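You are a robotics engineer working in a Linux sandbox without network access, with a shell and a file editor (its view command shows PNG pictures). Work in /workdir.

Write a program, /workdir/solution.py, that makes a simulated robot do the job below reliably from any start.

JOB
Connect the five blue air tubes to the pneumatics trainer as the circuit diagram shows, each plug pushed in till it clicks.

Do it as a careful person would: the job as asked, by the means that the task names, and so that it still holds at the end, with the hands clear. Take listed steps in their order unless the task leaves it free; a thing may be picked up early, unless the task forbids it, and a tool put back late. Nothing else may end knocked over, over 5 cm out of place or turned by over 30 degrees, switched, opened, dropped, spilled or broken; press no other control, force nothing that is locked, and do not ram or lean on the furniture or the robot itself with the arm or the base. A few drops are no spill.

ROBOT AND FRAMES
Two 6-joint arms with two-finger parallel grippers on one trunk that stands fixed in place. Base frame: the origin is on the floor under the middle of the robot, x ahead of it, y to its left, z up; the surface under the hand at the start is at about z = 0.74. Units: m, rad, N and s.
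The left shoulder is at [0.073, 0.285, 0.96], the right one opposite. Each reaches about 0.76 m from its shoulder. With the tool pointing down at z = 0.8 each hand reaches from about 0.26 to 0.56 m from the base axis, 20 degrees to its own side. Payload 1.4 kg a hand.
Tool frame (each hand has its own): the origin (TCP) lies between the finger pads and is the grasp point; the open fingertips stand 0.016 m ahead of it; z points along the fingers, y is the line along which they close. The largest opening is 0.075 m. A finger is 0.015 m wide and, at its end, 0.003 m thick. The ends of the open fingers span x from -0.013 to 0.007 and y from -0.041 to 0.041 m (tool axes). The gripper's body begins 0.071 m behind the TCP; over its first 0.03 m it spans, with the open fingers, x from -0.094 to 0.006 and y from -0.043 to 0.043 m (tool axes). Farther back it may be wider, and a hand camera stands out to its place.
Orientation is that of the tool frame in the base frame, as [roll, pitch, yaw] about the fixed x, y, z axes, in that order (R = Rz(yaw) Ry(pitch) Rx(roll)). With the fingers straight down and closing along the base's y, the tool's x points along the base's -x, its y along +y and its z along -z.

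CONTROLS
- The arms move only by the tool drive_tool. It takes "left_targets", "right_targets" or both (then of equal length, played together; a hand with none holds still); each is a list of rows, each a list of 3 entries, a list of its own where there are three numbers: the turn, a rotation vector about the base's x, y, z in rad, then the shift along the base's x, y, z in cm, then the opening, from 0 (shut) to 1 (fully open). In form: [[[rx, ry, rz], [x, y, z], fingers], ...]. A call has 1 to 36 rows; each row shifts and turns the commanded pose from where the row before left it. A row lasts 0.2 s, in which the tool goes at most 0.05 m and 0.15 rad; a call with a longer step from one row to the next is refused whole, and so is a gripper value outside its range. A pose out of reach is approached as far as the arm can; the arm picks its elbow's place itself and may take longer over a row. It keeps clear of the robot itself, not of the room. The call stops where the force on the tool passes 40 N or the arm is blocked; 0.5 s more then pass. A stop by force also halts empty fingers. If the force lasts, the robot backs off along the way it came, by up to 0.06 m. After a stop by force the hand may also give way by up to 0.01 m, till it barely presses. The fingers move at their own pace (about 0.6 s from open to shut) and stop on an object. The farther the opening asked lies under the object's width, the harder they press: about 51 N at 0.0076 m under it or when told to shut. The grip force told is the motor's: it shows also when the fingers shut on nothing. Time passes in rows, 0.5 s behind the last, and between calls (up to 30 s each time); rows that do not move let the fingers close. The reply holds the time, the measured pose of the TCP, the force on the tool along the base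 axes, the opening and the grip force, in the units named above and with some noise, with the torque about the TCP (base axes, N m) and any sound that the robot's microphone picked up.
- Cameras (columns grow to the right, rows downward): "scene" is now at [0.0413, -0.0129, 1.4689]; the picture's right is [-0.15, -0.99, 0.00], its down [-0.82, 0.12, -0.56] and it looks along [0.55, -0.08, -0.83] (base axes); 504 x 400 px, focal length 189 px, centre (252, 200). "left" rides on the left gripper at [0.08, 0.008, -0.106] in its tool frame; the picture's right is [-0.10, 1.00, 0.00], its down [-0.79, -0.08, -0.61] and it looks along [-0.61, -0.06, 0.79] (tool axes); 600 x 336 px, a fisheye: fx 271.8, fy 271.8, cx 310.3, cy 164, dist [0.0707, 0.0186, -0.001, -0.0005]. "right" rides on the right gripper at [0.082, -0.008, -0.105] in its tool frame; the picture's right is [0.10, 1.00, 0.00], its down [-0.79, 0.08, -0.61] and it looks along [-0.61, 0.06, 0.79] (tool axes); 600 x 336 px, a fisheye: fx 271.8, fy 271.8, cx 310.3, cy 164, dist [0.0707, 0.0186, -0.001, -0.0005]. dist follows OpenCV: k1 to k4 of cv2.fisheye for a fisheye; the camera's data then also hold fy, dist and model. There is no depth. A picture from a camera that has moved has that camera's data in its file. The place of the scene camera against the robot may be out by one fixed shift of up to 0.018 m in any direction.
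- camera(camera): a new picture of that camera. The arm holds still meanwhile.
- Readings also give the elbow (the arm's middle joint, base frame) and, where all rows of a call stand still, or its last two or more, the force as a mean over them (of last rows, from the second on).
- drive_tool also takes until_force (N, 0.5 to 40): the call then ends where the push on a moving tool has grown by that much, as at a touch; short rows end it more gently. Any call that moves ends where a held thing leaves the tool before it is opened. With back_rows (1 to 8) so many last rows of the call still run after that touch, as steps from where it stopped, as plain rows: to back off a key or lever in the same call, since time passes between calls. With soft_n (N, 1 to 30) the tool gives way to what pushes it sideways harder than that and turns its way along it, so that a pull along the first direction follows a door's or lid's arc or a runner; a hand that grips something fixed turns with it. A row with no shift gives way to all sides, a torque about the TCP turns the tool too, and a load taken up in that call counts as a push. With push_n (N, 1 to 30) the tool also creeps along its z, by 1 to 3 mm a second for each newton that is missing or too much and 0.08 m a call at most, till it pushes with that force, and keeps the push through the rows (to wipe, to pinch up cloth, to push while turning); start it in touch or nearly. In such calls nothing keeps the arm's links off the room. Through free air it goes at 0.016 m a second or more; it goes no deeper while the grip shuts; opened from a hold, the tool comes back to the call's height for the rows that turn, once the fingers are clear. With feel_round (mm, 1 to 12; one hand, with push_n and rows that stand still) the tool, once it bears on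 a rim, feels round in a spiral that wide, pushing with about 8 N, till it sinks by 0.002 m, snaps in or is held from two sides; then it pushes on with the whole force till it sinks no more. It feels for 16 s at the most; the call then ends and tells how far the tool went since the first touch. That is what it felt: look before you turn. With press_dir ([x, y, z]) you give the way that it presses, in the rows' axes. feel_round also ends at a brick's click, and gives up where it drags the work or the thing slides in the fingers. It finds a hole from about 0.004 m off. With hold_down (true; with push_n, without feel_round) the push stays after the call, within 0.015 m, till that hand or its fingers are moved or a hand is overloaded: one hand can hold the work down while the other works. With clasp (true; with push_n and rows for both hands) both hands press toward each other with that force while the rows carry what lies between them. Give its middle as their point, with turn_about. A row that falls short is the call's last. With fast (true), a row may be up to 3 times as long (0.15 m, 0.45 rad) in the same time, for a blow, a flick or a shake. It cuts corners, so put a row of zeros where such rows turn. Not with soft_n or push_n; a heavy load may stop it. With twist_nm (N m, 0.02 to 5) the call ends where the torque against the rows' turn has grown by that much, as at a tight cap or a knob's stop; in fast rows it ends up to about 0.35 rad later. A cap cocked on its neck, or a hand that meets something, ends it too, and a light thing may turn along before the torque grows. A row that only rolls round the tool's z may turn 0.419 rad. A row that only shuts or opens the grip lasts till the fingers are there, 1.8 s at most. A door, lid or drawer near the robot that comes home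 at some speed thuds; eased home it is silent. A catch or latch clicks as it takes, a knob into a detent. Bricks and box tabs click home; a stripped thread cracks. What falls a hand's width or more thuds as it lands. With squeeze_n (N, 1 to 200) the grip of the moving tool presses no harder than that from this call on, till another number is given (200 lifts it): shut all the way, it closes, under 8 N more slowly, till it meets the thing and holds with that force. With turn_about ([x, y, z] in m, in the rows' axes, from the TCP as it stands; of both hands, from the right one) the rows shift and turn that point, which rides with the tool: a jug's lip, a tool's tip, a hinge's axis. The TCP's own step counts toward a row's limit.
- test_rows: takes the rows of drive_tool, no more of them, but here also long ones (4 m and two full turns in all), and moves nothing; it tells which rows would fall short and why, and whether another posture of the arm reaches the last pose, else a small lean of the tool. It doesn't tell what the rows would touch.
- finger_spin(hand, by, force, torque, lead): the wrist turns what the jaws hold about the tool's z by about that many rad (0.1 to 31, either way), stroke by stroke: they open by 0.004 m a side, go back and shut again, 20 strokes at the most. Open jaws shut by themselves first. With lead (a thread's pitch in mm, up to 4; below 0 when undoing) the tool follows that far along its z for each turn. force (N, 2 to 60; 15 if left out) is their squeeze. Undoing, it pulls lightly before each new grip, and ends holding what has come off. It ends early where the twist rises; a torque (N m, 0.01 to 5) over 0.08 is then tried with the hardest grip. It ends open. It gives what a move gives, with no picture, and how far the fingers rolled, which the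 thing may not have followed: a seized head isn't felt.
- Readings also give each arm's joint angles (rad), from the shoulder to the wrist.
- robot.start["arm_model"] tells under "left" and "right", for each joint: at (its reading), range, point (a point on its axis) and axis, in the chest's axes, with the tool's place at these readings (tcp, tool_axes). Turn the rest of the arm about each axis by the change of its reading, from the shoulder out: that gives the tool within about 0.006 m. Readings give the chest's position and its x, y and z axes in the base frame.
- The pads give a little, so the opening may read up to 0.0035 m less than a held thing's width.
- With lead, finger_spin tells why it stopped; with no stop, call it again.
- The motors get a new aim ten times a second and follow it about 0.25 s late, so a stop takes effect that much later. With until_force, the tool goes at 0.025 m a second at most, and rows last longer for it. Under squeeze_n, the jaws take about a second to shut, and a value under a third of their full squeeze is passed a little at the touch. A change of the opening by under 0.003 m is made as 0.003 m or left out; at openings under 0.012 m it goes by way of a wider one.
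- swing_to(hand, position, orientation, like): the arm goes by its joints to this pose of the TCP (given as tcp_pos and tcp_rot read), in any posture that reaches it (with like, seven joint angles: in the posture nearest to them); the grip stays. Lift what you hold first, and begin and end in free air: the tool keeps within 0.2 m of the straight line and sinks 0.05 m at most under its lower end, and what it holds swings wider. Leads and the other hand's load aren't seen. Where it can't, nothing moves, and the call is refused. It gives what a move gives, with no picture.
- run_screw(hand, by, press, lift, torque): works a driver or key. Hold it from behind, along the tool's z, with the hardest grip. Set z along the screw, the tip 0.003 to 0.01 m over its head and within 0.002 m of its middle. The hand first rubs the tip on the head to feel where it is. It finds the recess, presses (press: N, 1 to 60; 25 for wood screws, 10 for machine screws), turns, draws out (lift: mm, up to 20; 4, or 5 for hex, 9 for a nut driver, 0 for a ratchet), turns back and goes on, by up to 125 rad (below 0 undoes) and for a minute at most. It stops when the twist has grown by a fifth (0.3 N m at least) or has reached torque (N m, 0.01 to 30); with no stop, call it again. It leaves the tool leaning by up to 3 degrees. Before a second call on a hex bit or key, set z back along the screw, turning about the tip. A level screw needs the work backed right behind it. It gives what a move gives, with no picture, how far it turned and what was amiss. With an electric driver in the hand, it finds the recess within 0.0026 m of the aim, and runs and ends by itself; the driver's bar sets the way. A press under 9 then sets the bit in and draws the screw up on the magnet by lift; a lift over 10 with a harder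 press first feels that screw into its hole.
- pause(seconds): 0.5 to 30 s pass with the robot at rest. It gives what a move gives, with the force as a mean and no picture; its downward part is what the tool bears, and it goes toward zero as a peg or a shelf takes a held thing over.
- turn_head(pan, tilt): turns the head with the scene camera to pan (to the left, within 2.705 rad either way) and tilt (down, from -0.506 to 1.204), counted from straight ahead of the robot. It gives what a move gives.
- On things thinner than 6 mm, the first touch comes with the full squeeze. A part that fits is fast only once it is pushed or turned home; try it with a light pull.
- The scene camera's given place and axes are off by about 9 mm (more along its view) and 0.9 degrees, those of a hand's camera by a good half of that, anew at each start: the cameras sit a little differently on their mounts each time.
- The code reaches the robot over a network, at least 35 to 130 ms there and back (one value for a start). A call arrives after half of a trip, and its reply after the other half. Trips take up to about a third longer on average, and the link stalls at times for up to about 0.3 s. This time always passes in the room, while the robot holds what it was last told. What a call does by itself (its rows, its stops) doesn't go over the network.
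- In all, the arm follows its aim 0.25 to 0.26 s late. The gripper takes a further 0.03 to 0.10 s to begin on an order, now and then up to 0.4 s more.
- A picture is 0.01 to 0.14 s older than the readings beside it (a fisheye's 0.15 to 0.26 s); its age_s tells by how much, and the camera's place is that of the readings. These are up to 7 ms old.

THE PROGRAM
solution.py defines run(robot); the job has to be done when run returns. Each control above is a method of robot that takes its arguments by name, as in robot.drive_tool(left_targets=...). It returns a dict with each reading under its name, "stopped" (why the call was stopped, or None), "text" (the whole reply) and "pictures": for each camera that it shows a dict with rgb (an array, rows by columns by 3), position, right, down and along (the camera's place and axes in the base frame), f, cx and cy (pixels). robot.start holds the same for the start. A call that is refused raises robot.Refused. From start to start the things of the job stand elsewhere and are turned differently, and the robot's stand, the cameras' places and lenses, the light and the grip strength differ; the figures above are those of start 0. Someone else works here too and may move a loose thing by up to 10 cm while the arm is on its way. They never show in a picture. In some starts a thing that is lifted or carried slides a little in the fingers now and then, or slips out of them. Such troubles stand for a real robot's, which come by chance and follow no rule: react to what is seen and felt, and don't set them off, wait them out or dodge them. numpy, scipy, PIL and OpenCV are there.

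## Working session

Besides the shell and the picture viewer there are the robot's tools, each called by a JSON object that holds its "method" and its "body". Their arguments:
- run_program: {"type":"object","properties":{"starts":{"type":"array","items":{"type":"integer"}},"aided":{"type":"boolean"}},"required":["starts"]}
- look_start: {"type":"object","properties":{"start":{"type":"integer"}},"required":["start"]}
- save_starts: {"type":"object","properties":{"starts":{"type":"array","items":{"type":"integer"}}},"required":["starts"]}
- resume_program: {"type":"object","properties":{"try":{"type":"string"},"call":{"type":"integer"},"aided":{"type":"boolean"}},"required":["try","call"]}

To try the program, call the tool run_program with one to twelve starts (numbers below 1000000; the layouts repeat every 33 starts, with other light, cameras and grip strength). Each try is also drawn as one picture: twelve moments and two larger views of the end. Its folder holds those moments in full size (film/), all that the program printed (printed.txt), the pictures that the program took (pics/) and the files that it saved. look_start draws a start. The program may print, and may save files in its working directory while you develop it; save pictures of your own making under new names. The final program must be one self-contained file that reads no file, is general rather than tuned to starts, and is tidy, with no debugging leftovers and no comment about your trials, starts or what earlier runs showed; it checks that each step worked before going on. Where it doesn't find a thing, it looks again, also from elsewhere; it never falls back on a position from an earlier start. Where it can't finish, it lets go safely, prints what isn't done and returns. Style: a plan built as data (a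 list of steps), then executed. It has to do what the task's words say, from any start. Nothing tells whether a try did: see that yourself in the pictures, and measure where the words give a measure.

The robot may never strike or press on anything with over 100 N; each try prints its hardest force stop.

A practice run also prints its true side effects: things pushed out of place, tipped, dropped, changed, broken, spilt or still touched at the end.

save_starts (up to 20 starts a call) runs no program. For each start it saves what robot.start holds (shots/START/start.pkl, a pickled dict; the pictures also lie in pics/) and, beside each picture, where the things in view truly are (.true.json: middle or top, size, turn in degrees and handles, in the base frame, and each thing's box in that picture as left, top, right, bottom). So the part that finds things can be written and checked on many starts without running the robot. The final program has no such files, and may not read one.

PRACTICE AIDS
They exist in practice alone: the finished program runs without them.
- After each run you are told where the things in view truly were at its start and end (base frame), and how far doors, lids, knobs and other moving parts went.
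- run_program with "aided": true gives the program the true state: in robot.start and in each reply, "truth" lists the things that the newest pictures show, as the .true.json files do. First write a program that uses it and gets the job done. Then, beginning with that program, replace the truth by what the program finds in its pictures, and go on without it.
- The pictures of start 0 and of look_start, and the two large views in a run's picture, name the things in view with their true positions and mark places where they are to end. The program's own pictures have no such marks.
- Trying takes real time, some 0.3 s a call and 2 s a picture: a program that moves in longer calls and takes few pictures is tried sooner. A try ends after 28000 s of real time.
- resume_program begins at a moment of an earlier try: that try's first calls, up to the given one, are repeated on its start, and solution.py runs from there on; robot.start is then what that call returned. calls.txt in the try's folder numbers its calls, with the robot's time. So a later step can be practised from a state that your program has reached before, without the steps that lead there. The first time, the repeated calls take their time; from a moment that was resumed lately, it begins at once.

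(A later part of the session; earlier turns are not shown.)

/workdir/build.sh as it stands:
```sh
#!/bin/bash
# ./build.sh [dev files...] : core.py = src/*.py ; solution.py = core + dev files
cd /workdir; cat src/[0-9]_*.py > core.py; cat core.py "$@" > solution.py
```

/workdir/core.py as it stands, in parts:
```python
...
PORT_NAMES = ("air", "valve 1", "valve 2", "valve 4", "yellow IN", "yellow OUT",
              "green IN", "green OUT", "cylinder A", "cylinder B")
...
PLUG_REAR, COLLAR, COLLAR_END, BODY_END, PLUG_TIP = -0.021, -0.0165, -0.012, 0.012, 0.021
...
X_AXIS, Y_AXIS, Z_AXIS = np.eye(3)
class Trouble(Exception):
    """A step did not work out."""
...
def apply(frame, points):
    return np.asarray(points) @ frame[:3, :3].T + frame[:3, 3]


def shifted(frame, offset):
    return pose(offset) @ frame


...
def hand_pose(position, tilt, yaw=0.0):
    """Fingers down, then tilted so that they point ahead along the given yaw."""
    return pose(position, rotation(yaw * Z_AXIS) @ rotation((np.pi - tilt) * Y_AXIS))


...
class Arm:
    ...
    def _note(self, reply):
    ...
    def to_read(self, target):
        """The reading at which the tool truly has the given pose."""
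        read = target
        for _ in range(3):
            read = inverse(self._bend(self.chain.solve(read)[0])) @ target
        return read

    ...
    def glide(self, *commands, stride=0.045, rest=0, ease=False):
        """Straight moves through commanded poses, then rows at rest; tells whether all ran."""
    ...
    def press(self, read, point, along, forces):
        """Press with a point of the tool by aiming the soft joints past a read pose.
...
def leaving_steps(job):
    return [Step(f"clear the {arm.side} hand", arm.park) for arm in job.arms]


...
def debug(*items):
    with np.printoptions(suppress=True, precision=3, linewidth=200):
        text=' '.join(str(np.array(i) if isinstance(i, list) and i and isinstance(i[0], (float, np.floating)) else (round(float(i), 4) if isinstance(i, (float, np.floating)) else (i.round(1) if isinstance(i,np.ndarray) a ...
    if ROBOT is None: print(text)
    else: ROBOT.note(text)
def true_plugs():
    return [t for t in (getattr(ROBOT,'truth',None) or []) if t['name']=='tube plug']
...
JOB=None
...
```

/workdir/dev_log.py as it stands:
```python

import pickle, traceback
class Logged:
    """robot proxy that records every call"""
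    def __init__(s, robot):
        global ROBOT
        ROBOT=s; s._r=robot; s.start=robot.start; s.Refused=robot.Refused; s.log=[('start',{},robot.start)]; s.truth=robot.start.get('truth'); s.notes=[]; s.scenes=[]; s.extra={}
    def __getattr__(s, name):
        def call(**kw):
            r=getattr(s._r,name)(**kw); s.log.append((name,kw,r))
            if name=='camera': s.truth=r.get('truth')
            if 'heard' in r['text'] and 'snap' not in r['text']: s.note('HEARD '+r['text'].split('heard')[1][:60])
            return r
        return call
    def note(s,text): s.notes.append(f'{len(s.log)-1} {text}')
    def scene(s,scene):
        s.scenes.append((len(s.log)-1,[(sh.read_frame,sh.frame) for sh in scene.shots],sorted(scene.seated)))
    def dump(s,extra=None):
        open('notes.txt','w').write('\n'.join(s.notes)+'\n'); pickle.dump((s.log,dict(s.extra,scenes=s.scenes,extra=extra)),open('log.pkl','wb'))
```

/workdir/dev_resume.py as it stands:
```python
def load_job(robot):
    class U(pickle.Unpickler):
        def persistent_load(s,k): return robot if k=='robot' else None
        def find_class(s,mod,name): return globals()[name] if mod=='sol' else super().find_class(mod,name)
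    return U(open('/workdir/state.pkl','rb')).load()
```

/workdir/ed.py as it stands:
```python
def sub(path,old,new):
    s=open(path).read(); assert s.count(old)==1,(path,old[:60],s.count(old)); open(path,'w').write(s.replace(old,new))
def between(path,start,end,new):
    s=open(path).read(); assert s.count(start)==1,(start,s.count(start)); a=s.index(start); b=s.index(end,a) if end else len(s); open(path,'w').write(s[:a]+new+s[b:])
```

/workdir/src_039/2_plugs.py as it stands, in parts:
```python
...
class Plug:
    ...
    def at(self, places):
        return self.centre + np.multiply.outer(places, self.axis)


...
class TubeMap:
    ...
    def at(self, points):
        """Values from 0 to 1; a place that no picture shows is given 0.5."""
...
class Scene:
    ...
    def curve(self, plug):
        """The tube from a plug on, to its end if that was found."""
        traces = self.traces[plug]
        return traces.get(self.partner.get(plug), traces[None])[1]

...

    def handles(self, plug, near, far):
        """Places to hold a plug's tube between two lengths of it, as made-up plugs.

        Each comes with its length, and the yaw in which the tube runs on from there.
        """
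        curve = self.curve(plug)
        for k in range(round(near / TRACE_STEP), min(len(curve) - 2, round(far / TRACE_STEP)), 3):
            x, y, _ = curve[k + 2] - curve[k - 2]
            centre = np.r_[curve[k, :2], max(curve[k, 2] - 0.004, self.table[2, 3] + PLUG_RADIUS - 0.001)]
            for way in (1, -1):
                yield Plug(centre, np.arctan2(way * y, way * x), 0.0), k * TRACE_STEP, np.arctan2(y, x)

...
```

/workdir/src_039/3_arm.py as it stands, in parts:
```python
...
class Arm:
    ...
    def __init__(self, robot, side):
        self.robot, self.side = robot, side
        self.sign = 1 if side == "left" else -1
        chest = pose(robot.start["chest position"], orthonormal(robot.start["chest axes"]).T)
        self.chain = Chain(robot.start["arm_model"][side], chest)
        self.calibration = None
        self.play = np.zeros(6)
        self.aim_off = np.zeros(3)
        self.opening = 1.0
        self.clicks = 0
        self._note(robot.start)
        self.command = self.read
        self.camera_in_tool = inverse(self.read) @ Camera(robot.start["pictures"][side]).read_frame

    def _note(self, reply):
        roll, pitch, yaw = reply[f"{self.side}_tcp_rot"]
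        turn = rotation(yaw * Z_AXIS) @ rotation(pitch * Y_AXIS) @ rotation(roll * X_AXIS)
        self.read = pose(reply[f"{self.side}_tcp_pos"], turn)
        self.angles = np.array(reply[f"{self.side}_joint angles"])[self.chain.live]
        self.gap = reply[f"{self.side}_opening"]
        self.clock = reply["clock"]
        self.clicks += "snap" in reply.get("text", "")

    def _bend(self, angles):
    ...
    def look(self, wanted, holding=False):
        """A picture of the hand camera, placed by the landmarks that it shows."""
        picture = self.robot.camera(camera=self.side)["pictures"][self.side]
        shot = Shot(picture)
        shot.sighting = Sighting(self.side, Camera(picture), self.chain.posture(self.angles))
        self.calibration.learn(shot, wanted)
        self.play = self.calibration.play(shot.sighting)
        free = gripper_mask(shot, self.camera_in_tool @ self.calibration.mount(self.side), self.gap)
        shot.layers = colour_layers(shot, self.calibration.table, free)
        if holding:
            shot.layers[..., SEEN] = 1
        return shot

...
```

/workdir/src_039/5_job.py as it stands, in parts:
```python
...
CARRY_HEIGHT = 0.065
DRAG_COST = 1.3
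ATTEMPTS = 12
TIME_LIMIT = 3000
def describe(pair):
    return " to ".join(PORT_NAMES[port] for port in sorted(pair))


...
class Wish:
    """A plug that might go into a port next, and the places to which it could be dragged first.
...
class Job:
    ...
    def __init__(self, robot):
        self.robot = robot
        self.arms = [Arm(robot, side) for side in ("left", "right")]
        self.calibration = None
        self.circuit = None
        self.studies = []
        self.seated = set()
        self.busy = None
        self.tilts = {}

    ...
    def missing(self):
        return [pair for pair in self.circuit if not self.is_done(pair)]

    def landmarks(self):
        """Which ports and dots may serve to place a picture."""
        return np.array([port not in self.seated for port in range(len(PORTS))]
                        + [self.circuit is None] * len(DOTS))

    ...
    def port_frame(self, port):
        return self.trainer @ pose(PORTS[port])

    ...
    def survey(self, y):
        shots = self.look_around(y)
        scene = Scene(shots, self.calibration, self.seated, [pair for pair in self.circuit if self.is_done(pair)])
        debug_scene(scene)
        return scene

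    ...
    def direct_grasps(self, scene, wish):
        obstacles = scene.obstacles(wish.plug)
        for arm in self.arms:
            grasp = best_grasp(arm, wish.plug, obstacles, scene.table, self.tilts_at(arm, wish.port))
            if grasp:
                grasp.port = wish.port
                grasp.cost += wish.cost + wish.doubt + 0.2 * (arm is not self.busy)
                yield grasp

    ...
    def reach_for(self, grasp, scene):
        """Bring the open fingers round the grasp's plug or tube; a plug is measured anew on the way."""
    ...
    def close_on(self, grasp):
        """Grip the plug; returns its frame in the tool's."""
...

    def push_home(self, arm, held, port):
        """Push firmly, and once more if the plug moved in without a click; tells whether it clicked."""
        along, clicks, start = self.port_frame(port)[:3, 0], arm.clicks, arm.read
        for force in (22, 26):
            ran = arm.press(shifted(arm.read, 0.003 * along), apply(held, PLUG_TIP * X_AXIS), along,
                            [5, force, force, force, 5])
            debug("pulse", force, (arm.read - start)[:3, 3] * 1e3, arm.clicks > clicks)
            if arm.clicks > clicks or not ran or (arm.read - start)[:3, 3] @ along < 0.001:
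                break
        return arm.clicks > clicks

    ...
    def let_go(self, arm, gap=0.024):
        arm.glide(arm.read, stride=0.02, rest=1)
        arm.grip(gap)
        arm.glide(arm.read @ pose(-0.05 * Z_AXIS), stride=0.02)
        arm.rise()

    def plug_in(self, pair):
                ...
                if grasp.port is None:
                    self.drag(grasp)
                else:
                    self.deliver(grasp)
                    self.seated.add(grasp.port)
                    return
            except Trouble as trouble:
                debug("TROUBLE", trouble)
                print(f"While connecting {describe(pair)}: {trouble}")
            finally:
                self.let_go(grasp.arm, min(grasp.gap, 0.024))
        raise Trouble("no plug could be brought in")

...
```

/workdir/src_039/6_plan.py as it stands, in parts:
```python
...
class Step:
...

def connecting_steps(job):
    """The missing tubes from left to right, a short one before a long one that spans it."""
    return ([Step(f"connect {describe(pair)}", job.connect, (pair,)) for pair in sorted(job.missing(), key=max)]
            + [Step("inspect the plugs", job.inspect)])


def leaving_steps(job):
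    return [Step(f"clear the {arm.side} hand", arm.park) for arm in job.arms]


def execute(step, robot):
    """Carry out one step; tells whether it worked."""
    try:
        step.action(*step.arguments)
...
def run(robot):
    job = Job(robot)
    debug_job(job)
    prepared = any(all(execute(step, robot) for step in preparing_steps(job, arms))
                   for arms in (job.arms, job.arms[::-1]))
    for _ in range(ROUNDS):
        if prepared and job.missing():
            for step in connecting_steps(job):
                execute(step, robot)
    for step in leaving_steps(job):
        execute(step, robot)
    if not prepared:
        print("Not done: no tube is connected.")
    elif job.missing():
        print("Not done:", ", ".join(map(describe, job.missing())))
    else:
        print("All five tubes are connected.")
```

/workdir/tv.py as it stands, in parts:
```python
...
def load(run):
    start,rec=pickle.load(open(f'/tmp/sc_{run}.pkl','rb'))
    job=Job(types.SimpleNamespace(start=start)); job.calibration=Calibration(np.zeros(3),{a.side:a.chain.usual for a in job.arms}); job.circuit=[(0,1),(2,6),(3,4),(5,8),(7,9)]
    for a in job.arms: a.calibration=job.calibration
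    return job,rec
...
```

```bash
cd /workdir; cat > e1.py <<'E'
from ed import *
A,J,P,S='src/3_arm.py','src/5_job.py','src/6_plan.py','src/2_plugs.py'
sub(A,"        self.clicks = 0\n","        self.clicks = self.pops = 0\n")
sub(A,'''        self.clicks += "snap" in reply.get("text", "")
''','''        self._listen(reply)

    def _listen(self, reply):
        """A plug snaps as it goes home, and pops as it is pulled out."""
        self.clicks += "snap" in reply.get("text", "")
        self.pops += "pop" in reply.get("text", "")
''')
sub(A,'''        picture = self.robot.camera(camera=self.side)["pictures"][self.side]
''','''        reply = self.robot.camera(camera=self.side)
        self._listen(reply)
        picture = reply["pictures"][self.side]
''')
sub(S,'''    def handles(self, plug, near, far):''','''    def is_pinned(self, plug):
        """Whether a loose plug's tube passes under a seated end so soon that it cannot be lifted."""
        ends = [np.vstack([seat.at([0.0, COLLAR_END]), self.curve(seat)[:11]]) for seat in self.seated.values()]
        gaps = self.curve(plug)[:12, None] - np.reshape(np.vstack(ends) if ends else [], (-1, 3))
        return plug in self.loose and ((np.hypot(gaps[..., 0], gaps[..., 1]) < 0.006) & (gaps[..., 2] < -0.01)).any()

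    def handles(self, plug, near, far):''')
sub(J,"DRAG_COST = 1.3\n","DRAG_COST, PINNED_COST = 1.3, 4.0\nFIRM_PUSHES, LIGHT_PUSHES = (22, 26), (14,)\n")
sub(J,"        self.seated = set()\n","        self.seated = set()\n        self.tugged = set()\n")
sub(J,'''    def landmarks(self):''','''    def lacks_a_click(self):
        """Whether more plugs sit in ports than were heard to go home and stay."""
        return sum(arm.clicks - arm.pops for arm in self.arms) < len(self.seated)

    def landmarks(self):''')
sub(J,'''                grasp.cost += wish.cost + wish.doubt + 0.2 * (arm is not self.busy)
''','''                grasp.cost += (wish.cost + wish.doubt + PINNED_COST * scene.is_pinned(wish.plug)
                               + 0.2 * (arm is not self.busy))
''')
sub(J,"    def push_home(self, arm, held, port):","    def push_home(self, arm, held, port, forces=FIRM_PUSHES):")
sub(J,"        for force in (22, 26):","        for force in forces:")
sub(J,'''                print(f"While connecting {describe(pair)}: {trouble}")
''','''                print(f"While connecting {describe(pair)}: {trouble}")
                self.tugged |= started
''')
s=open(J).read().rstrip('\n')+'''

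    def secure(self, port):
        """Press a seated plug in once more if its tube was tugged at, or if a click is lacking."""
        if port not in self.tugged and not self.lacks_a_click():
            return
        scene = self.survey(self.port_frame(port)[1, 3])
        if port not in self.seated:
            raise Trouble("it has come out")
        grasps = list(self.direct_grasps(scene, Wish(scene.seated[port], port, 0.0, [])))
        if not grasps:
            raise Trouble("no hand gets at it")
        grasp = min(grasps, key=lambda grasp: grasp.cost)
        try:
            self.reach_for(grasp, scene)
            self.push_home(grasp.arm, self.close_on(grasp), port, FIRM_PUSHES if self.lacks_a_click() else LIGHT_PUSHES)
            self.tugged.discard(port)
        finally:
            self.let_go(grasp.arm, min(grasp.gap, 0.024))
'''
open(J,'w').write(s)
between(P,'def connecting_steps','def leaving_steps','''def connecting_steps(job):
    """The missing tubes from left to right, a short one before a long one that spans it."""
    return [Step(f"connect {describe(pair)}", job.connect, (pair,)) for pair in sorted(job.missing(), key=max)]


def checking_steps(job):
    """A look at all ports, then the seated plugs one by one, those that were tugged at first."""
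    ports = sorted(job.seated, key=lambda port: port not in job.tugged)
    return ([Step("inspect the plugs", job.inspect)]
            + [Step(f"secure the plug in {PORT_NAMES[port]}", job.secure, (port,)) for port in ports])


''')
sub(P,'''            for step in connecting_steps(job):
                execute(step, robot)
''','''            for plan in (connecting_steps, checking_steps):
                for step in plan(job):
                    execute(step, robot)
''')
sub(P,'''    else:
        print("All five''','''    elif job.lacks_a_click():
        print("Not done: a plug was heard to let go and did not click again.")
    else:
        print("All five''')
E
PYTHONPATH=. python3 e1.py; export OMP_NUM_THREADS=1 OPENBLAS_NUM_THREADS=1; ./build.sh dev_log.py dev_run.py; python3 t52.py 042_start1132 039_start1132 0,1,3,4,6 6,2 313_right,315_right,317_right,320_right; python3 final.py; cat t40.py
```

```text
[([-0.047, -0.339, 0.007], np.float64(-0.56)), ([-0.038, -0.57, 0.006], np.float64(-0.03)), ([-0.037, -0.487, 0.006], np.float64(-0.02)), ([-0.055, -0.396, 0.009], np.float64(-1.07)), ([-0.045, -0.367, 0.005], np.float64(-0.12))]
certainty 16.302
wish [-0.055 -0.396  0.009] 0.0
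   right 2 [-0.055 -0.396  0.009] -1.07 0.6 -0.01 0.03 cost 5.25 hind 0.4
   left None [-0.162 -0.282  0.014] -2.75 0.35 -0.0 0.024 cost 2.86 hind 0.0
   right None [-0.162 -0.282  0.014] 0.4 0.0 -0.0 0.019 cost 2.93 hind 0.4
   left None [-0.093 -0.324  0.009] -1.15 0.35 -0.0 0.019 cost 4.54 hind 5.5
   right None [-0.093 -0.324  0.009] -1.15 0.35 -0.0 0.019 cost 4.54 hind 5.5
   right None [-0.055 -0.396  0.009] -1.07 0.35 -0.01 0.024 cost 5.0 hind 0.0
   right None [-0.176 -0.293  0.014] 0.94 0.0 -0.0 0.03 cost 5.28 hind 0.0
seated tube [[-0.032 -0.358  0.045]
 [-0.044 -0.358  0.044]
 [-0.056 -0.358  0.042]
 [-0.068 -0.358  0.041]
 [-0.08  -0.358  0.039]
 [-0.091 -0.358  0.034]]
unused run
1891 lines; open/pickle/truth: ['import itertools', 'import dataclass', 'import cv2', 'import numpy']
"""t40.py CORE RUN... : matching against truth on all survey scenes of aided runs"""
import sys,pickle,types,time,importlib,numpy as np
core=importlib.import_module(sys.argv[1]); globals().update({k:v for k,v in vars(core).items() if not k.startswith('_')})
def scenes(run):
    log,ex=pickle.load(open(f'runs/{run}/log.pkl','rb'))
    job=Job(types.SimpleNamespace(start=log[0][2])); job.calibration=Calibration(np.zeros(3),{a.side:a.chain.usual for a in job.arms}); job.circuit=[(0,1),(2,6),(3,4),(5,8),(7,9)]
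    job.calibration.values=ex['extra']
    for a in job.arms: a.calibration=job.calibration
    for call,frames,seated in ex['scenes']:
        cams=[i for i in range(call+1) if log[i][0]=='camera'][-len(frames):]; shots=[]
        for i,(rf,f) in zip(cams,frames):
            side=log[i][1]['camera']; arm=job.arms[side=='right']; s=Shot(log[i][2]['pictures'][side]); s.frame=f
            free=gripper_mask(s,arm.camera_in_tool@job.calibration.mount(side),log[i-1][2][side+'_opening']); s.layers=colour_layers(s,job.calibration.table,free); shots.append(s)
        job.seated=set(seated); job.busy=arm
        T=max(([t for t in (log[i][2].get('truth') or []) if t['name']=='tube plug'] for i in cams),key=len)
        yield call,job,shots,T
if __name__=='__main__':
  for run in sys.argv[2:]:
    n=bad=0; t0=time.time(); last=None
    for call,job,shots,T in scenes(run):
        C=np.array([t['centre'] for t in T])
        if len(T)%2 or not T or (last is not None and last.shape==C.shape and abs(last-C).max()<0.002): continue
        last=C
        sc=Scene(shots,job.calibration,job.seated,[p for p in job.circuit if job.is_done(p)]); n+=1
        ix={p:int(np.linalg.norm(C-p.centre,axis=1).argmin()) for p in sc.plugs if np.linalg.norm(C-p.centre,axis=1).min()<0.012}
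        msg=[]
        for p in sc.open_ends:
            if p not in ix: continue
            q=sc.partner.get(p); seen=(ix[p]^1) in ix.values(); S='S' if p not in sc.loose else ''
            if q is None and seen: msg.append(f'{S}{ix[p]} single')
            elif q is not None and ix.get(q,ix[p]^1)!=ix[p]^1: msg.append(f'{S}{ix[p]} WRONG{"" if seen else "(hidden)"} c{sc.certainty(p):.0f}')
        if msg: print(run,call,msg)
    print(run,n,'scenes',round((time.time()-t0)/max(n,1),1),'s',flush=True)
```

```bash
cd /workdir; tail -12 runs/042_start1108/notes.txt; tail -30 runs/042_start1108/calls.txt; tail -12 runs/042_start1132/notes.txt; tail -30 runs/042_start1132/calls.txt
```

```text
496   lag [ 0.017 -0.816  0.552]
497   lag [-2.3 -1.  -0.3]
498   lag [-1.8 -0.9 -0.2]
500 held 0.0106 [-2.8 -0.8 -0.7  0.8 -7.8 -5. ] [-2.6 -0.8  0.1  0.8 -6.  -5. ] [0.956 0.943 0.944]
501   lag [ 0.003  0.382 -0.591]
502   lag [0.512 0.296 0.283]
503   lag [ 0.721 -0.49   0.957]
505 held 0.0106 [-1.7 -0.7 -0.5  0.6  0.1  1. ] [-3.6 -0.7 -1.6  0.7 -6.3  1. ] [0.101 0.929 0.937]
507   approach [1.5 0.8 1.2]
509   approach [ 0.281  0.967 -0.051]
510 probe [ 0.005  0.008 -0.042] [3.8 0.9 0.2] 0.8697
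511 pulse 22 [7.2 0.  0. ] True
506 673.0 s drive_tool
507 674.4 s drive_tool
508 675.2 s drive_tool
509 676.5 s drive_tool
510 677.9 s drive_tool
511 680.8 s drive_tool
512 682.0 s drive_tool
513 683.1 s drive_tool
514 684.3 s drive_tool
515 685.0 s drive_tool
516 687.2 s drive_tool
517 687.2 s camera
518 689.3 s drive_tool
519 689.4 s camera
520 691.6 s drive_tool
521 691.7 s camera
522 693.7 s drive_tool
523 693.8 s camera
524 696.9 s drive_tool
525 699.9 s drive_tool
526 699.9 s camera
527 702.0 s drive_tool
528 702.0 s camera
529 704.3 s drive_tool
530 704.3 s camera
531 706.4 s drive_tool
532 706.4 s camera
533 710.3 s drive_tool
534 711.7 s drive_tool
535 711.7 s camera
675   lag [-8.4 -1.1 -6.4]
676   lag [-7.6 -1.  -5.7]
677   lag [-7.7 -0.3 -5. ]
679 held 0.0105 [-2.4 -2.2 -1.5  0.8  2.2  4. ] [-2.5 -2.2 -2.   0.8  1.1  4. ] [0.931 0.974 0.988]
681   approach [ -9.9  -5.5 -10.3]
683   approach [-2.7 -2.  -2.6]
685   approach [-2.4 -1.3 -2.5]
686 probe [ 0.013  0.014 -0.051] [2.4 0.4 2.7] 0.319
690   approach [-0.763 -0.813 -0.732]
692   approach [ 0.237 -0.313 -0.232]
693 probe [-0.208  0.013 -0.012] [ 3.  -0.9  1.8] 0.5472
694 pulse 22 [ 7.9 -0.7 -2.4] True
689 882.5 s drive_tool
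690 883.9 s drive_tool
691 884.8 s drive_tool
692 886.2 s drive_tool
693 887.5 s drive_tool
694 890.3 s drive_tool
695 891.5 s drive_tool
696 892.6 s drive_tool
697 893.8 s drive_tool
698 894.5 s drive_tool
699 896.5 s drive_tool
700 896.5 s camera
701 898.6 s drive_tool
702 898.6 s camera
703 900.9 s drive_tool
704 900.9 s camera
705 903.0 s drive_tool
706 903.0 s camera
707 906.3 s drive_tool
708 909.5 s drive_tool
709 909.5 s camera
710 911.6 s drive_tool
711 911.7 s camera
712 913.9 s drive_tool
713 914.0 s camera
714 916.0 s drive_tool
715 916.1 s camera
716 919.8 s drive_tool
717 921.1 s drive_tool
718 921.2 s camera
```

```bash
cd /workdir; export OMP_NUM_THREADS=1 OPENBLAS_NUM_THREADS=1; python3 mkstate.py 042_start1132 698; cat > dev_x5.py <<'E'

def run(robot):
    global JOB
    robot=Logged(robot); job,loc=load_job(robot); JOB=job; job.tilts={}
    for a in job.arms: a.pops=0; c=a.clicks; a._note(robot.start); a.clicks=c
    def tell(what):
        robot.camera(camera='scene'); print(what,[round(t['centre'][0],3) for t in sorted(true_plugs(),key=lambda t:-t['centre'][1])],[(a.clicks,a.pops) for a in job.arms],len(robot.log))
    try:
        tell('start')
        job.tugged=set(job.seated)
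        for step in checking_steps(job)[1:]: execute(step,robot)
        for step in leaving_steps(job): execute(step,robot)
        tell('end')
    except Exception: debug(traceback.format_exc()); print(traceback.format_exc()[-400:])
    finally: print('calls',len(robot.log),job.seated); robot.dump(JOB.calibration.values)
E
./build.sh dev_log.py dev_resume.py dev_x5.py
```

```text
calls 699
1866969 {0, 1, 2, 3, 4, 5, 6, 7, 8, 9}
```

{"method": "resume_program", "body": {"try": "042_start1132", "call": 698, "aided": true}}

```text
start 1132: the program ran to its end; ended at 1162 s after 196 calls; force stops 0; side effects: none; picture: runs/044_start1132/film.png
truly, at the start (base frame, m): blue air tube middle [0.401, 0.287, 0.744]; tube plug middle [0.515, 0.29, 0.746], turned -110.0 degrees; tube plug middle [0.487, 0.211, 0.746], turned -110.0 degrees; blue air tube middle [0.389, -0.003, 0.744]; tube plug middle [0.461, 0.086, 0.746], turned -61.0 degrees; tube plug middle [0.502, 0.013, 0.746], turned -60.0 degrees; blue air tube middle [0.384, -0.116, 0.744]; tube plug middle [0.49, -0.08, 0.746], turned -90.0 degrees; tube plug middle [0.49, -0.164, 0.746], turned -90.0 degrees; blue air tube middle [0.301, -0.196, 0.744]; tube plug middle [0.412, -0.168, 0.746], turned -98.0 degrees; tube plug middle [0.401, -0.252, 0.746], turned -98.0 degrees; blue air tube middle [0.396, -0.323, 0.744]; tube plug middle [0.503, -0.283, 0.746], turned -91.0 degrees; tube plug middle [0.501, -0.367, 0.746], turned -91.0 degrees
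truly, at the end (base frame, m): blue air tube middle [0.424, 0.165, 0.767]; tube plug middle [0.529, 0.205, 0.785], turned -90.0 degrees; tube plug middle [0.529, 0.125, 0.785], turned -90.0 degrees; blue air tube middle [0.425, 0.0, 0.763]; tube plug middle [0.529, 0.035, 0.785], turned -90.0 degrees; tube plug middle [0.529, -0.038, 0.784], turned -89.0 degrees; blue air tube middle [0.445, -0.164, 0.767]; tube plug middle [0.529, -0.083, 0.785], turned -89.0 degrees; tube plug middle [0.529, -0.268, 0.785], turned -89.0 degrees; blue air tube middle [0.45, -0.031, 0.77]; tube plug middle [0.529, 0.08, 0.785], turned -90.0 degrees; tube plug middle [0.528, -0.153, 0.784], turned -89.0 degrees; blue air tube middle [0.431, -0.296, 0.768]; tube plug middle [0.528, -0.198, 0.784], turned -88.0 degrees; tube plug middle [0.528, -0.392, 0.784], turned -91.0 degrees
start [0.529, 0.529, 0.528, 0.529, 0.529, 0.528, 0.528, 0.528, 0.528, 0.528] [(4, 0), (6, 0)] 2
end [0.529, 0.529, 0.529, 0.529, 0.529, 0.529, 0.528, 0.528, 0.529, 0.528] [(4, 0), (6, 0)] 197
calls 197 {0, 1, 2, 3, 4, 5, 6, 7, 8, 9}
```

```bash
cd /workdir; cat runs/044_start1132/notes.txt | cut -c1-150
```

```text
14   approach [ 3.3 -3.1  0.2]
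15 at grasp [-1.2  1.5 -0.5 -2.1 -3.   7.8]
16 closed 0.0102 [-0.6  0.7 -0.1 -5.9 -1.9  6. ]
17 pulse 14 [1.7 0.5 1. ] False
33   approach [-0.2 -1.5 -0.3]
34 at grasp [-0.2  1.  -0.2 -2.6 -4.1  8.7]
35 closed 0.0105 [ 0.1  0.9 -0.4 -0.8 -4.1  2.4]
36 pulse 14 [2.1 0.4 1.2] False
52   approach [ 0.2 -2.  -0.4]
53 at grasp [-0.8  1.1  0.2 -0.1 -6.1  4.8]
54 closed 0.0105 [ 0.   0.5  0.2 -0.1 -8.   4.8]
55 pulse 14 [2.1 0.9 0.7] False
71   approach [ 0.745 -0.835  0.696]
72 at grasp [ 0.1  0.8 -0.1 -0.1 -3.9  8.9]
73 closed 0.0102 [ 0.3  0.7  0.1 -4.6 -2.9  2.5]
74 pulse 14 [2.3 0.6 1. ] False
90   approach [-0.8 -1.3 -1. ]
91 at grasp [ 0.5  0.2  0.6 -1.  -7.   5.7]
92 closed 0.0105 [ 0.9  0.7  0.3 -3.4 -9.   8.2]
93 pulse 14 [2.  0.6 1.1] False
110   approach [3.4 1.2 0.3]
111 at grasp [ -1.3  -1.5  -0.3  -2.9 -14.4   8.2]
112 closed 0.0105 [ -0.7  -1.1  -0.4  -2.8 -14.6   8.2]
113 pulse 14 [ 1.6 -1.7  0.4] False
129   approach [3.1 1.  3.1]
130 at grasp [  0.   -0.2  -0.7  -0.2 -10.6   9.5]
131 closed 0.0102 [  0.4  -0.8  -0.   -5.5 -12.9   6.8]
132 pulse 14 [ 2.  -1.5  0.7] False
148   approach [ 0.244 -0.12   0.337]
149 at grasp [ -1.2  -0.9  -1.   -2.4 -11.4   8.2]
150 closed 0.0105 [  0.2  -0.5  -0.9  -5.1 -11.4   6.9]
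151 pulse 14 [ 2.  -1.8  1.5] False
167   approach [0.819 0.009 0.657]
168 at grasp [-1.6 -0.2 -0.3 -2.2 -9.6  6.9]
169 closed 0.0105 [-0.1 -0.5 -0.4 -4.1 -7.8  6.1]
170 pulse 14 [ 2.7 -1.   0.7] False
186   approach [ 0.127  0.735 -0.23 ]
187 at grasp [-0.8 -1.7 -0.4 -0.4 -9.   8.6]
188 closed 0.0102 [-1.1  1.  -0.5  7.3 -4.1 12.6]
189 pulse 14 [1.6 0.3 1. ] False
```

View /workdir/runs/044_start1132/film.png

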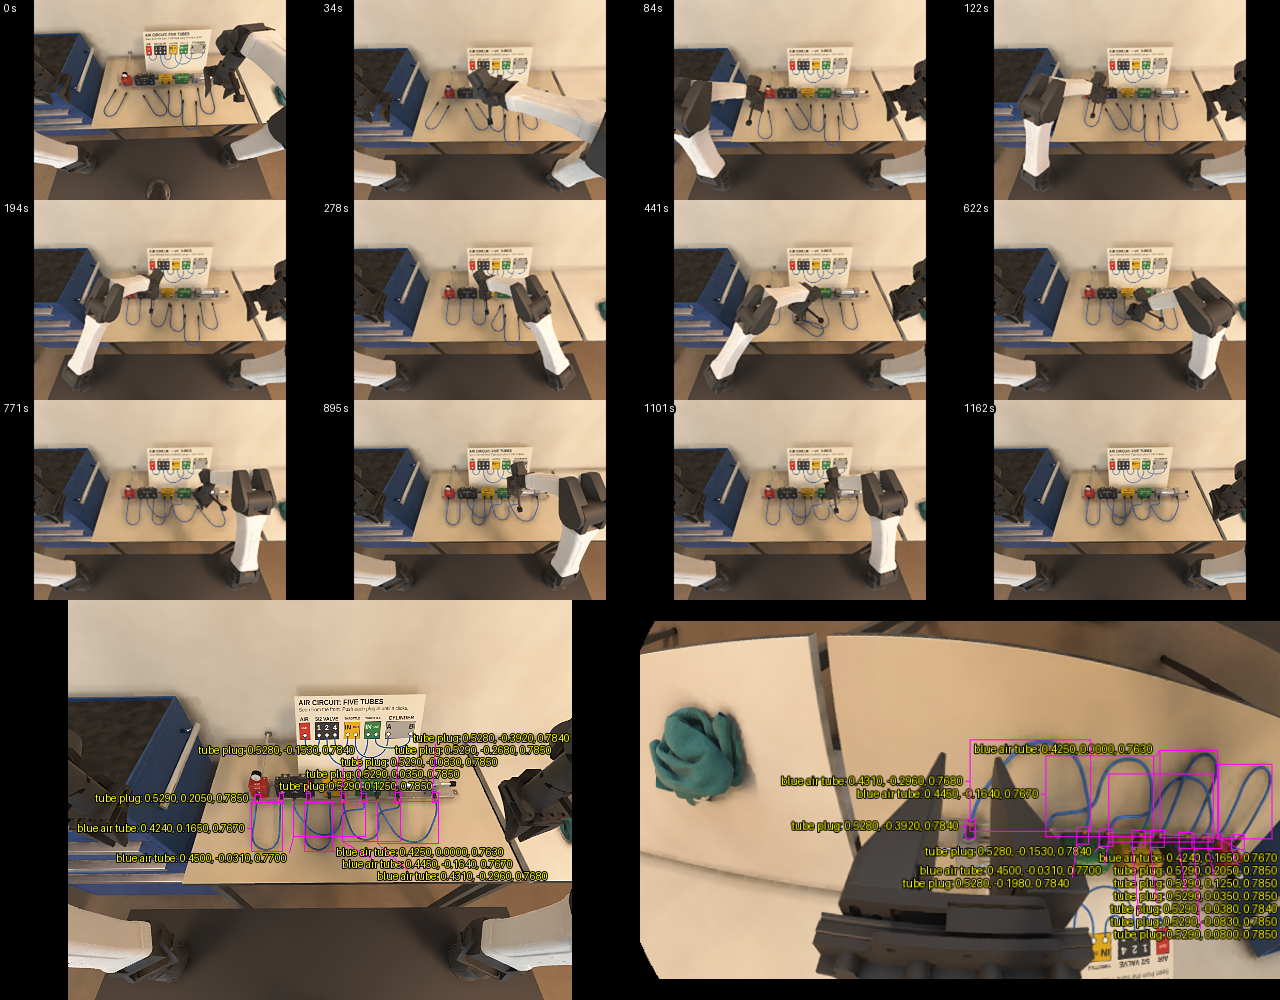

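```bash
cd /workdir; cat > dev_x5.py <<'E'

def run(robot):
    global JOB
    robot=Logged(robot); job,loc=load_job(robot); JOB=job; job.tilts={}; job.tugged=set()
    for a in job.arms: a.pops=0; c=a.clicks; a._note(robot.start); a.clicks=c
    def tell(what):
        robot.camera(camera='scene'); print(what,[round(t['centre'][0],3) for t in sorted(true_plugs(),key=lambda t:-t['centre'][1])],[(a.clicks,a.pops) for a in job.arms],len(robot.log))
    try:
        tell('start'); port=3
        scene=job.survey(job.port_frame(port)[1,3]); g=min(job.direct_grasps(scene, Wish(scene.seated[port], port, 0.0, [])),key=lambda g:g.cost); arm=g.arm
        job.reach_for(g,scene); held=job.close_on(g); along=job.port_frame(port)[:3,0]; tip=apply(held,PLUG_TIP*X_AXIS); home=arm.read
        for f in np.arange(11,20,0.5):
            arm.glide(arm.read,stride=0.02,rest=1); arm.press(arm.read,tip,along,[0,-f,-f,-f,0])
            if arm.pops: break
        tell(f'pulled {f}')
        arm.glide(shifted(home,-0.012*along),stride=0.005,rest=1); arm.press(shifted(home,-0.005*along),tip,along,[1.5,3,5,7,7]); tell('set in')
        job.let_go(arm); tell('let go')
        for _ in range(2):
            for plan in (connecting_steps,checking_steps):
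                for step in plan(job): execute(step,robot)
            tell('round')
            if not job.missing(): break
        for step in leaving_steps(job): execute(step,robot)
        tell('end')
    except Exception: debug(traceback.format_exc()); print(traceback.format_exc()[-400:])
    finally: print('calls',len(robot.log),job.seated,job.lacks_a_click()); robot.dump(JOB.calibration.values)
E
./build.sh dev_log.py dev_resume.py dev_x5.py
```

```text
(no output)
```

{"method": "resume_program", "body": {"try": "042_start1132", "call": 698, "aided": true}}

```text
start 1132: the program ran to its end; ended at 1010 s after 83 calls; force stops 0; side effects: none; picture: runs/045_start1132/film.png
truly, at the start (base frame, m): blue air tube middle [0.401, 0.287, 0.744]; tube plug middle [0.515, 0.29, 0.746], turned -110.0 degrees; tube plug middle [0.487, 0.211, 0.746], turned -110.0 degrees; blue air tube middle [0.389, -0.003, 0.744]; tube plug middle [0.461, 0.086, 0.746], turned -61.0 degrees; tube plug middle [0.502, 0.013, 0.746], turned -60.0 degrees; blue air tube middle [0.384, -0.116, 0.744]; tube plug middle [0.49, -0.08, 0.746], turned -90.0 degrees; tube plug middle [0.49, -0.164, 0.746], turned -90.0 degrees; blue air tube middle [0.301, -0.196, 0.744]; tube plug middle [0.412, -0.168, 0.746], turned -98.0 degrees; tube plug middle [0.401, -0.252, 0.746], turned -98.0 degrees; blue air tube middle [0.396, -0.323, 0.744]; tube plug middle [0.503, -0.283, 0.746], turned -91.0 degrees; tube plug middle [0.501, -0.367, 0.746], turned -91.0 degrees
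truly, at the end (base frame, m): blue air tube middle [0.424, 0.165, 0.766]; tube plug middle [0.529, 0.205, 0.784], turned -90.0 degrees; tube plug middle [0.529, 0.125, 0.784], turned -90.0 degrees; blue air tube middle [0.424, -0.005, 0.763]; tube plug middle [0.526, 0.034, 0.784], turned -89.0 degrees; tube plug middle [0.529, -0.038, 0.785], turned -90.0 degrees; blue air tube middle [0.445, -0.162, 0.767]; tube plug middle [0.528, -0.083, 0.785], turned -89.0 degrees; tube plug middle [0.528, -0.268, 0.785], turned -92.0 degrees; blue air tube middle [0.45, -0.031, 0.771]; tube plug middle [0.528, 0.079, 0.785], turned -87.0 degrees; tube plug middle [0.528, -0.152, 0.785], turned -92.0 degrees; blue air tube middle [0.431, -0.294, 0.767]; tube plug middle [0.528, -0.198, 0.784], turned -89.0 degrees; tube plug middle [0.528, -0.391, 0.784], turned -93.0 degrees
start [0.529, 0.529, 0.528, 0.529, 0.529, 0.528, 0.528, 0.528, 0.528, 0.528] [(4, 0), (6, 0)] 2
pulled 19.5 [0.529, 0.529, 0.528, 0.527, 0.529, 0.528, 0.528, 0.528, 0.528, 0.528] [(4, 0), (6, 0)] 55
set in [0.529, 0.529, 0.528, 0.526, 0.529, 0.528, 0.528, 0.528, 0.528, 0.528] [(4, 0), (6, 0)] 58
let go [0.529, 0.529, 0.528, 0.526, 0.529, 0.528, 0.528, 0.528, 0.528, 0.528] [(4, 0), (6, 0)] 63
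round [0.529, 0.529, 0.528, 0.526, 0.529, 0.528, 0.528, 0.528, 0.528, 0.528] [(4, 0), (6, 0)] 81
end [0.529, 0.529, 0.528, 0.526, 0.529, 0.528, 0.528, 0.528, 0.528, 0.528] [(4, 0), (6, 0)] 84
calls 84 {0, 1, 2, 3, 4, 5, 6, 7, 8, 9} False
```

```bash
cd /workdir; cat runs/045_start1132/notes.txt | cut -c1-170; sed -i 's/np.arange(11,20,0.5)/np.arange(16,30,1)/' dev_x5.py; ./build.sh dev_log.py dev_resume.py dev_x5.py
```

```text
2 resync [  7.2  -1.5   4.1  -0.7 -40.4   8.3]
11 resync [  3.1   0.2   8.5   6.4 -20.2   5.9]
15   approach [3.6 1.7 2.1]
16 at grasp [ -0.9  -0.4  -0.4  -1.9 -17.9   9.8]
17 closed 0.0102 [ -0.9  -1.2  -1.   -8.9 -11.7   8.1]
```

{"method": "resume_program", "body": {"try": "042_start1132", "call": 698, "aided": true}}

```text
start 1132: the program ran to its end; ended at 1033 s after 112 calls; force stops 0; side effects: none; picture: runs/046_start1132/film.png
truly, at the start (base frame, m): blue air tube middle [0.401, 0.287, 0.744]; tube plug middle [0.515, 0.29, 0.746], turned -110.0 degrees; tube plug middle [0.487, 0.211, 0.746], turned -110.0 degrees; blue air tube middle [0.389, -0.003, 0.744]; tube plug middle [0.461, 0.086, 0.746], turned -61.0 degrees; tube plug middle [0.502, 0.013, 0.746], turned -60.0 degrees; blue air tube middle [0.384, -0.116, 0.744]; tube plug middle [0.49, -0.08, 0.746], turned -90.0 degrees; tube plug middle [0.49, -0.164, 0.746], turned -90.0 degrees; blue air tube middle [0.301, -0.196, 0.744]; tube plug middle [0.412, -0.168, 0.746], turned -98.0 degrees; tube plug middle [0.401, -0.252, 0.746], turned -98.0 degrees; blue air tube middle [0.396, -0.323, 0.744]; tube plug middle [0.503, -0.283, 0.746], turned -91.0 degrees; tube plug middle [0.501, -0.367, 0.746], turned -91.0 degrees
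truly, at the end (base frame, m): blue air tube middle [0.424, 0.165, 0.766]; tube plug middle [0.529, 0.205, 0.784], turned -90.0 degrees; tube plug middle [0.529, 0.125, 0.784], turned -90.0 degrees; blue air tube middle [0.425, -0.003, 0.764]; tube plug middle [0.529, 0.035, 0.784], turned -91.0 degrees; tube plug middle [0.528, -0.038, 0.785], turned -89.0 degrees; blue air tube middle [0.445, -0.162, 0.768]; tube plug middle [0.528, -0.083, 0.785], turned -89.0 degrees; tube plug middle [0.528, -0.268, 0.785], turned -92.0 degrees; blue air tube middle [0.448, -0.03, 0.771]; tube plug middle [0.528, 0.079, 0.785], turned -87.0 degrees; tube plug middle [0.528, -0.152, 0.784], turned -94.0 degrees; blue air tube middle [0.431, -0.294, 0.767]; tube plug middle [0.528, -0.198, 0.784], turned -89.0 degrees; tube plug middle [0.528, -0.391, 0.784], turned -93.0 degrees
start [0.529, 0.529, 0.528, 0.529, 0.529, 0.528, 0.528, 0.528, 0.528, 0.528] [(4, 0), (6, 0)] 2
pulled 16 [0.529, 0.529, 0.528, 0.523, 0.529, 0.528, 0.528, 0.528, 0.528, 0.528] [(4, 0), (6, 1)] 21
set in [0.529, 0.529, 0.528, 0.52, 0.529, 0.528, 0.528, 0.528, 0.528, 0.528] [(4, 0), (6, 1)] 24
let go [0.529, 0.529, 0.528, 0.523, 0.529, 0.528, 0.528, 0.528, 0.528, 0.528] [(4, 0), (6, 1)] 29
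round [0.529, 0.529, 0.528, 0.523, 0.529, 0.528, 0.528, 0.528, 0.528, 0.528] [(4, 0), (6, 1)] 55
round [0.529, 0.529, 0.528, 0.529, 0.528, 0.528, 0.528, 0.528, 0.528, 0.528] [(5, 0), (6, 1)] 110
end [0.529, 0.529, 0.528, 0.529, 0.528, 0.528, 0.528, 0.528, 0.528, 0.528] [(5, 0), (6, 1)] 113
calls 113 {0, 1, 2, 3, 4, 5, 6, 7, 8, 9} False
```

```bash
cd /workdir; cat runs/046_start1132/notes.txt | cut -c1-170; python3 - <<'E'
import pickle,numpy as np
log,ex=pickle.load(open('runs/045_start1132/log.pkl','rb'))
for i,(n,k,r) in enumerate(log[16:63],16):
    if n=='drive_tool':
        s='right' if 'right_targets' in k else 'left'
        print(i,s,len(k[s+'_targets']),r[s+'_tcp_pos'],r[s+'_opening'],r[s+'_ft_force'],r.get('heard'),str(r['stopped'])[:50])
E
```

```text
2 resync [  7.2  -1.5   4.1  -0.7 -40.4   8.3]
11 resync [  3.2  -0.2   8.    4.  -13.4   6.7]
15   approach [3.  0.8 1.6]
16 at grasp [ -1.   -0.9  -0.5  -4.1 -13.1   9.4]
17 closed 0.0102 [ -1.2  -1.1  -0.4  -9.  -11.6   6.1]
19 HEARD : pop
stops so far: 1
36 SEAT 0.0334 [ 9.  2. -0.] 0.0759 3.0
44 SEAT 0.0334 [ 8.5  1.  -0. ] 0.0657 3.0
44 CAME OUT {3}
62 certainty 39.2555
62 partner ok [ -3.2  82.3 -38.1] 0.3595
62 options [('l', 3, 0.041, 0.0), ('r', 3, 0.041, 0.4)]
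62 GRASP [4, 3] left 3 [-0.019 -0.162  0.009] 0.0063 0.45 -0.01 0.03 0.0 None
64 refit [ 0.6 -0.1 -2. ] 0.533 [0.56  0.832 1.   ] [-4.1 -1.7  0.3 -0.7 -3.3  0. ]
66   approach [ 2.7 -2.8 -0. ]
67 at grasp [-1.3  0.9  1.7 -7.9 -4.3  3.9]
68 closed 0.0105 [-0.5  0.9  1.9 -7.9 -5.2  3.9]
69   lag [ 2.6 -0.7  7. ]
70   lag [-2.2 -2.5  4.9]
71   lag [-5.5 -0.9  4.5]
72   lag [-7.  -1.9  2.5]
73   lag [-15.4  -0.6  -2.1]
74   lag [-18.1   1.1  -0.7]
76 held 0.0105 [-6.5 -2.5  1.7 -0.7 -5.1 -1. ] [-6.9 -2.5  1.5 -0.7 -4.  -1. ] [0.832 0.881 0.776]
77   lag [-1.7  2.2  0.3]
78   lag [3.  0.8 0.6]
79   lag [ 2.1 -0.6 -0. ]
81 held 0.0105 [-5.5 -1.5 -0.1 -0.2  0.2  2. ] [-5.5 -1.5 -0.7 -0.2 -1.5  2. ] [0.737 0.965 0.994]
83   approach [ 0.1 -2.   1.1]
85   approach [-0.102 -0.743  0.01 ]
86 probe [-0.043 -0.016  0.016] [0.4 0.2 1.3] 0.5442
87 pulse 22 [ 7.7  0.  -0.4] True
16 right 4 [0.5155, 0.0417, 0.8042] 0.0296 [-1.2, -1.4, 0.5] None None
17 right 2 [0.5155, 0.0409, 0.8037] 0.0102 [-3.0, -0.8, 0.6] None None
18 right 2 [0.5157, 0.0408, 0.804] 0.0102 [-0.3, 0.5, 1.9] None None
19 right 7 [0.5154, 0.0405, 0.8034] 0.0102 [-4.9, -2.9, 0.2] None None
20 right 2 [0.5155, 0.0405, 0.8038] 0.0102 [-0.3, 1.0, 0.7] None None
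21 right 7 [0.5149, 0.0406, 0.8036] 0.0102 [-1.8, 0.7, 1.7] None None
22 right 2 [0.515, 0.0402, 0.8034] 0.0102 [-1.9, -2.3, 1.2] None None
23 right 7 [0.5137, 0.0413, 0.8031] 0.0102 [-1.3, -0.6, 2.1] None None
24 right 2 [0.5144, 0.0407, 0.803] 0.0102 [-1.1, -1.3, 1.1] None None
25 right 9 [0.5149, 0.0392, 0.8024] 0.0102 [-6.7, -4.9, 1.2] None None
26 right 2 [0.5151, 0.039, 0.8029] 0.0102 [-1.4, -1.4, 1.3] None None
27 right 9 [0.5137, 0.0399, 0.8024] 0.0102 [-5.4, -4.9, 0.6] None None
28 right 2 [0.5152, 0.0389, 0.8034] 0.0102 [4.0, 6.2, -0.2] None None
29 right 9 [0.5144, 0.0383, 0.802] 0.0102 [-7.2, -4.6, 1.0] None None
30 right 2 [0.5147, 0.0383, 0.8026] 0.0102 [0.1, 1.5, 0.9] None None
31 right 9 [0.514, 0.0383, 0.802] 0.0102 [-5.2, -3.5, 1.8] None None
32 right 2 [0.5143, 0.0379, 0.8024] 0.0102 [-0.1, 0.8, 2.3] None None
33 right 9 [0.5139, 0.0379, 0.8021] 0.0102 [-3.3, 0.2, 0.8] None None
34 right 2 [0.5141, 0.0376, 0.8021] 0.0102 [-0.5, 0.6, 0.0] None None
35 right 9 [0.5131, 0.0384, 0.8012] 0.0102 [-5.8, -3.7, 1.8] None None
36 right 2 [0.5139, 0.0375, 0.8017] 0.0102 [-0.6, 0.1, 1.9] None None
37 right 9 [0.5125, 0.0389, 0.8013] 0.0102 [-4.2, -3.9, 1.7] None None
38 right 2 [0.5133, 0.038, 0.8018] 0.0102 [0.4, 2.1, 0.8] None None
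39 right 9 [0.5136, 0.0366, 0.8007] 0.0102 [-5.9, -4.4, 0.9] None None
40 right 2 [0.514, 0.0367, 0.8014] 0.0102 [-0.4, 0.8, 2.1] None None
41 right 9 [0.5134, 0.0358, 0.8003] 0.0102 [-4.7, -3.4, -0.7] None None
42 right 2 [0.5134, 0.036, 0.8007] 0.0102 [-1.3, 0.6, 1.8] None None
43 right 9 [0.5133, 0.0356, 0.8001] 0.0102 [-3.9, 1.3, 3.8] None None
44 right 2 [0.5132, 0.0356, 0.7998] 0.0102 [-5.3, -3.8, 3.6] None None
45 right 9 [0.5116, 0.0374, 0.7997] 0.0102 [-5.3, -3.5, 2.1] None None
46 right 2 [0.5127, 0.0362, 0.7998] 0.0102 [-3.9, -2.2, 1.7] None None
47 right 9 [0.5117, 0.0367, 0.7995] 0.0102 [-2.0, 0.5, 0.9] None None
48 right 2 [0.5121, 0.0364, 0.7996] 0.0102 [-0.9, 0.0, 2.0] None None
49 right 9 [0.5108, 0.0379, 0.7991] 0.0102 [-2.9, -2.8, 3.1] None None
50 right 2 [0.5112, 0.0371, 0.7995] 0.0102 [-1.5, -0.1, 0.7] None None
51 right 9 [0.5118, 0.036, 0.7992] 0.0102 [-0.1, 1.9, -0.3] None None
52 right 2 [0.512, 0.0356, 0.7992] 0.0102 [-0.8, 1.5, 0.8] None None
53 right 9 [0.511, 0.0365, 0.799] 0.0102 [-0.5, 0.9, 0.5] None None
55 right 4 [0.5108, 0.0423, 0.8037] 0.0102 [1.1, -0.7, -2.1] None None
56 right 5 [0.5148, 0.0382, 0.8046] 0.0102 [-8.5, -1.3, -0.7] None None
58 right 3 [0.5133, 0.0396, 0.8042] 0.0102 [0.0, 0.3, 1.3] None None
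59 right 2 [0.5136, 0.0391, 0.8043] 0.0241 [0.2, -0.1, -0.5] None None
60 right 3 [0.4847, 0.0389, 0.8409] 0.0241 [-2.0, -4.0, -0.4] None None
61 right 1 [0.4868, 0.0389, 0.8653] 0.0241 [1.0, 1.6, -0.7] None None
```

```bash
cd /workdir; tail -3 runs/045_start1132/calls.txt; cat > dev_x6.py <<'E'

def run(robot):
    global JOB
    robot=Logged(robot); job,loc=load_job(robot); JOB=job; job.tilts={}; job.tugged={3}; job.busy=None
    for a in job.arms: a.pops=0; c=a.clicks; a._note(robot.start); a.clicks=c; a.command=a.to_read(hand_pose([0.27, 0.42 * a.sign, 1.0], 0.0))
    def tell(what):
        robot.camera(camera='scene'); print(what,[round(t['centre'][0],3) for t in sorted(true_plugs(),key=lambda t:-t['centre'][1])],[(a.clicks,a.pops) for a in job.arms],len(robot.log))
    try:
        tell('start')
        for step in checking_steps(job)[1:]: execute(step,robot)
        for step in leaving_steps(job): execute(step,robot)
        tell('end')
    except Exception: debug(traceback.format_exc()); print(traceback.format_exc()[-400:])
    finally: print('calls',len(robot.log),job.seated,job.lacks_a_click()); robot.dump(JOB.calibration.values)
E
./build.sh dev_log.py dev_resume.py dev_x6.py
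```

```text
779 1009.1 s drive_tool
780 1010.4 s drive_tool
781 1010.5 s camera
```

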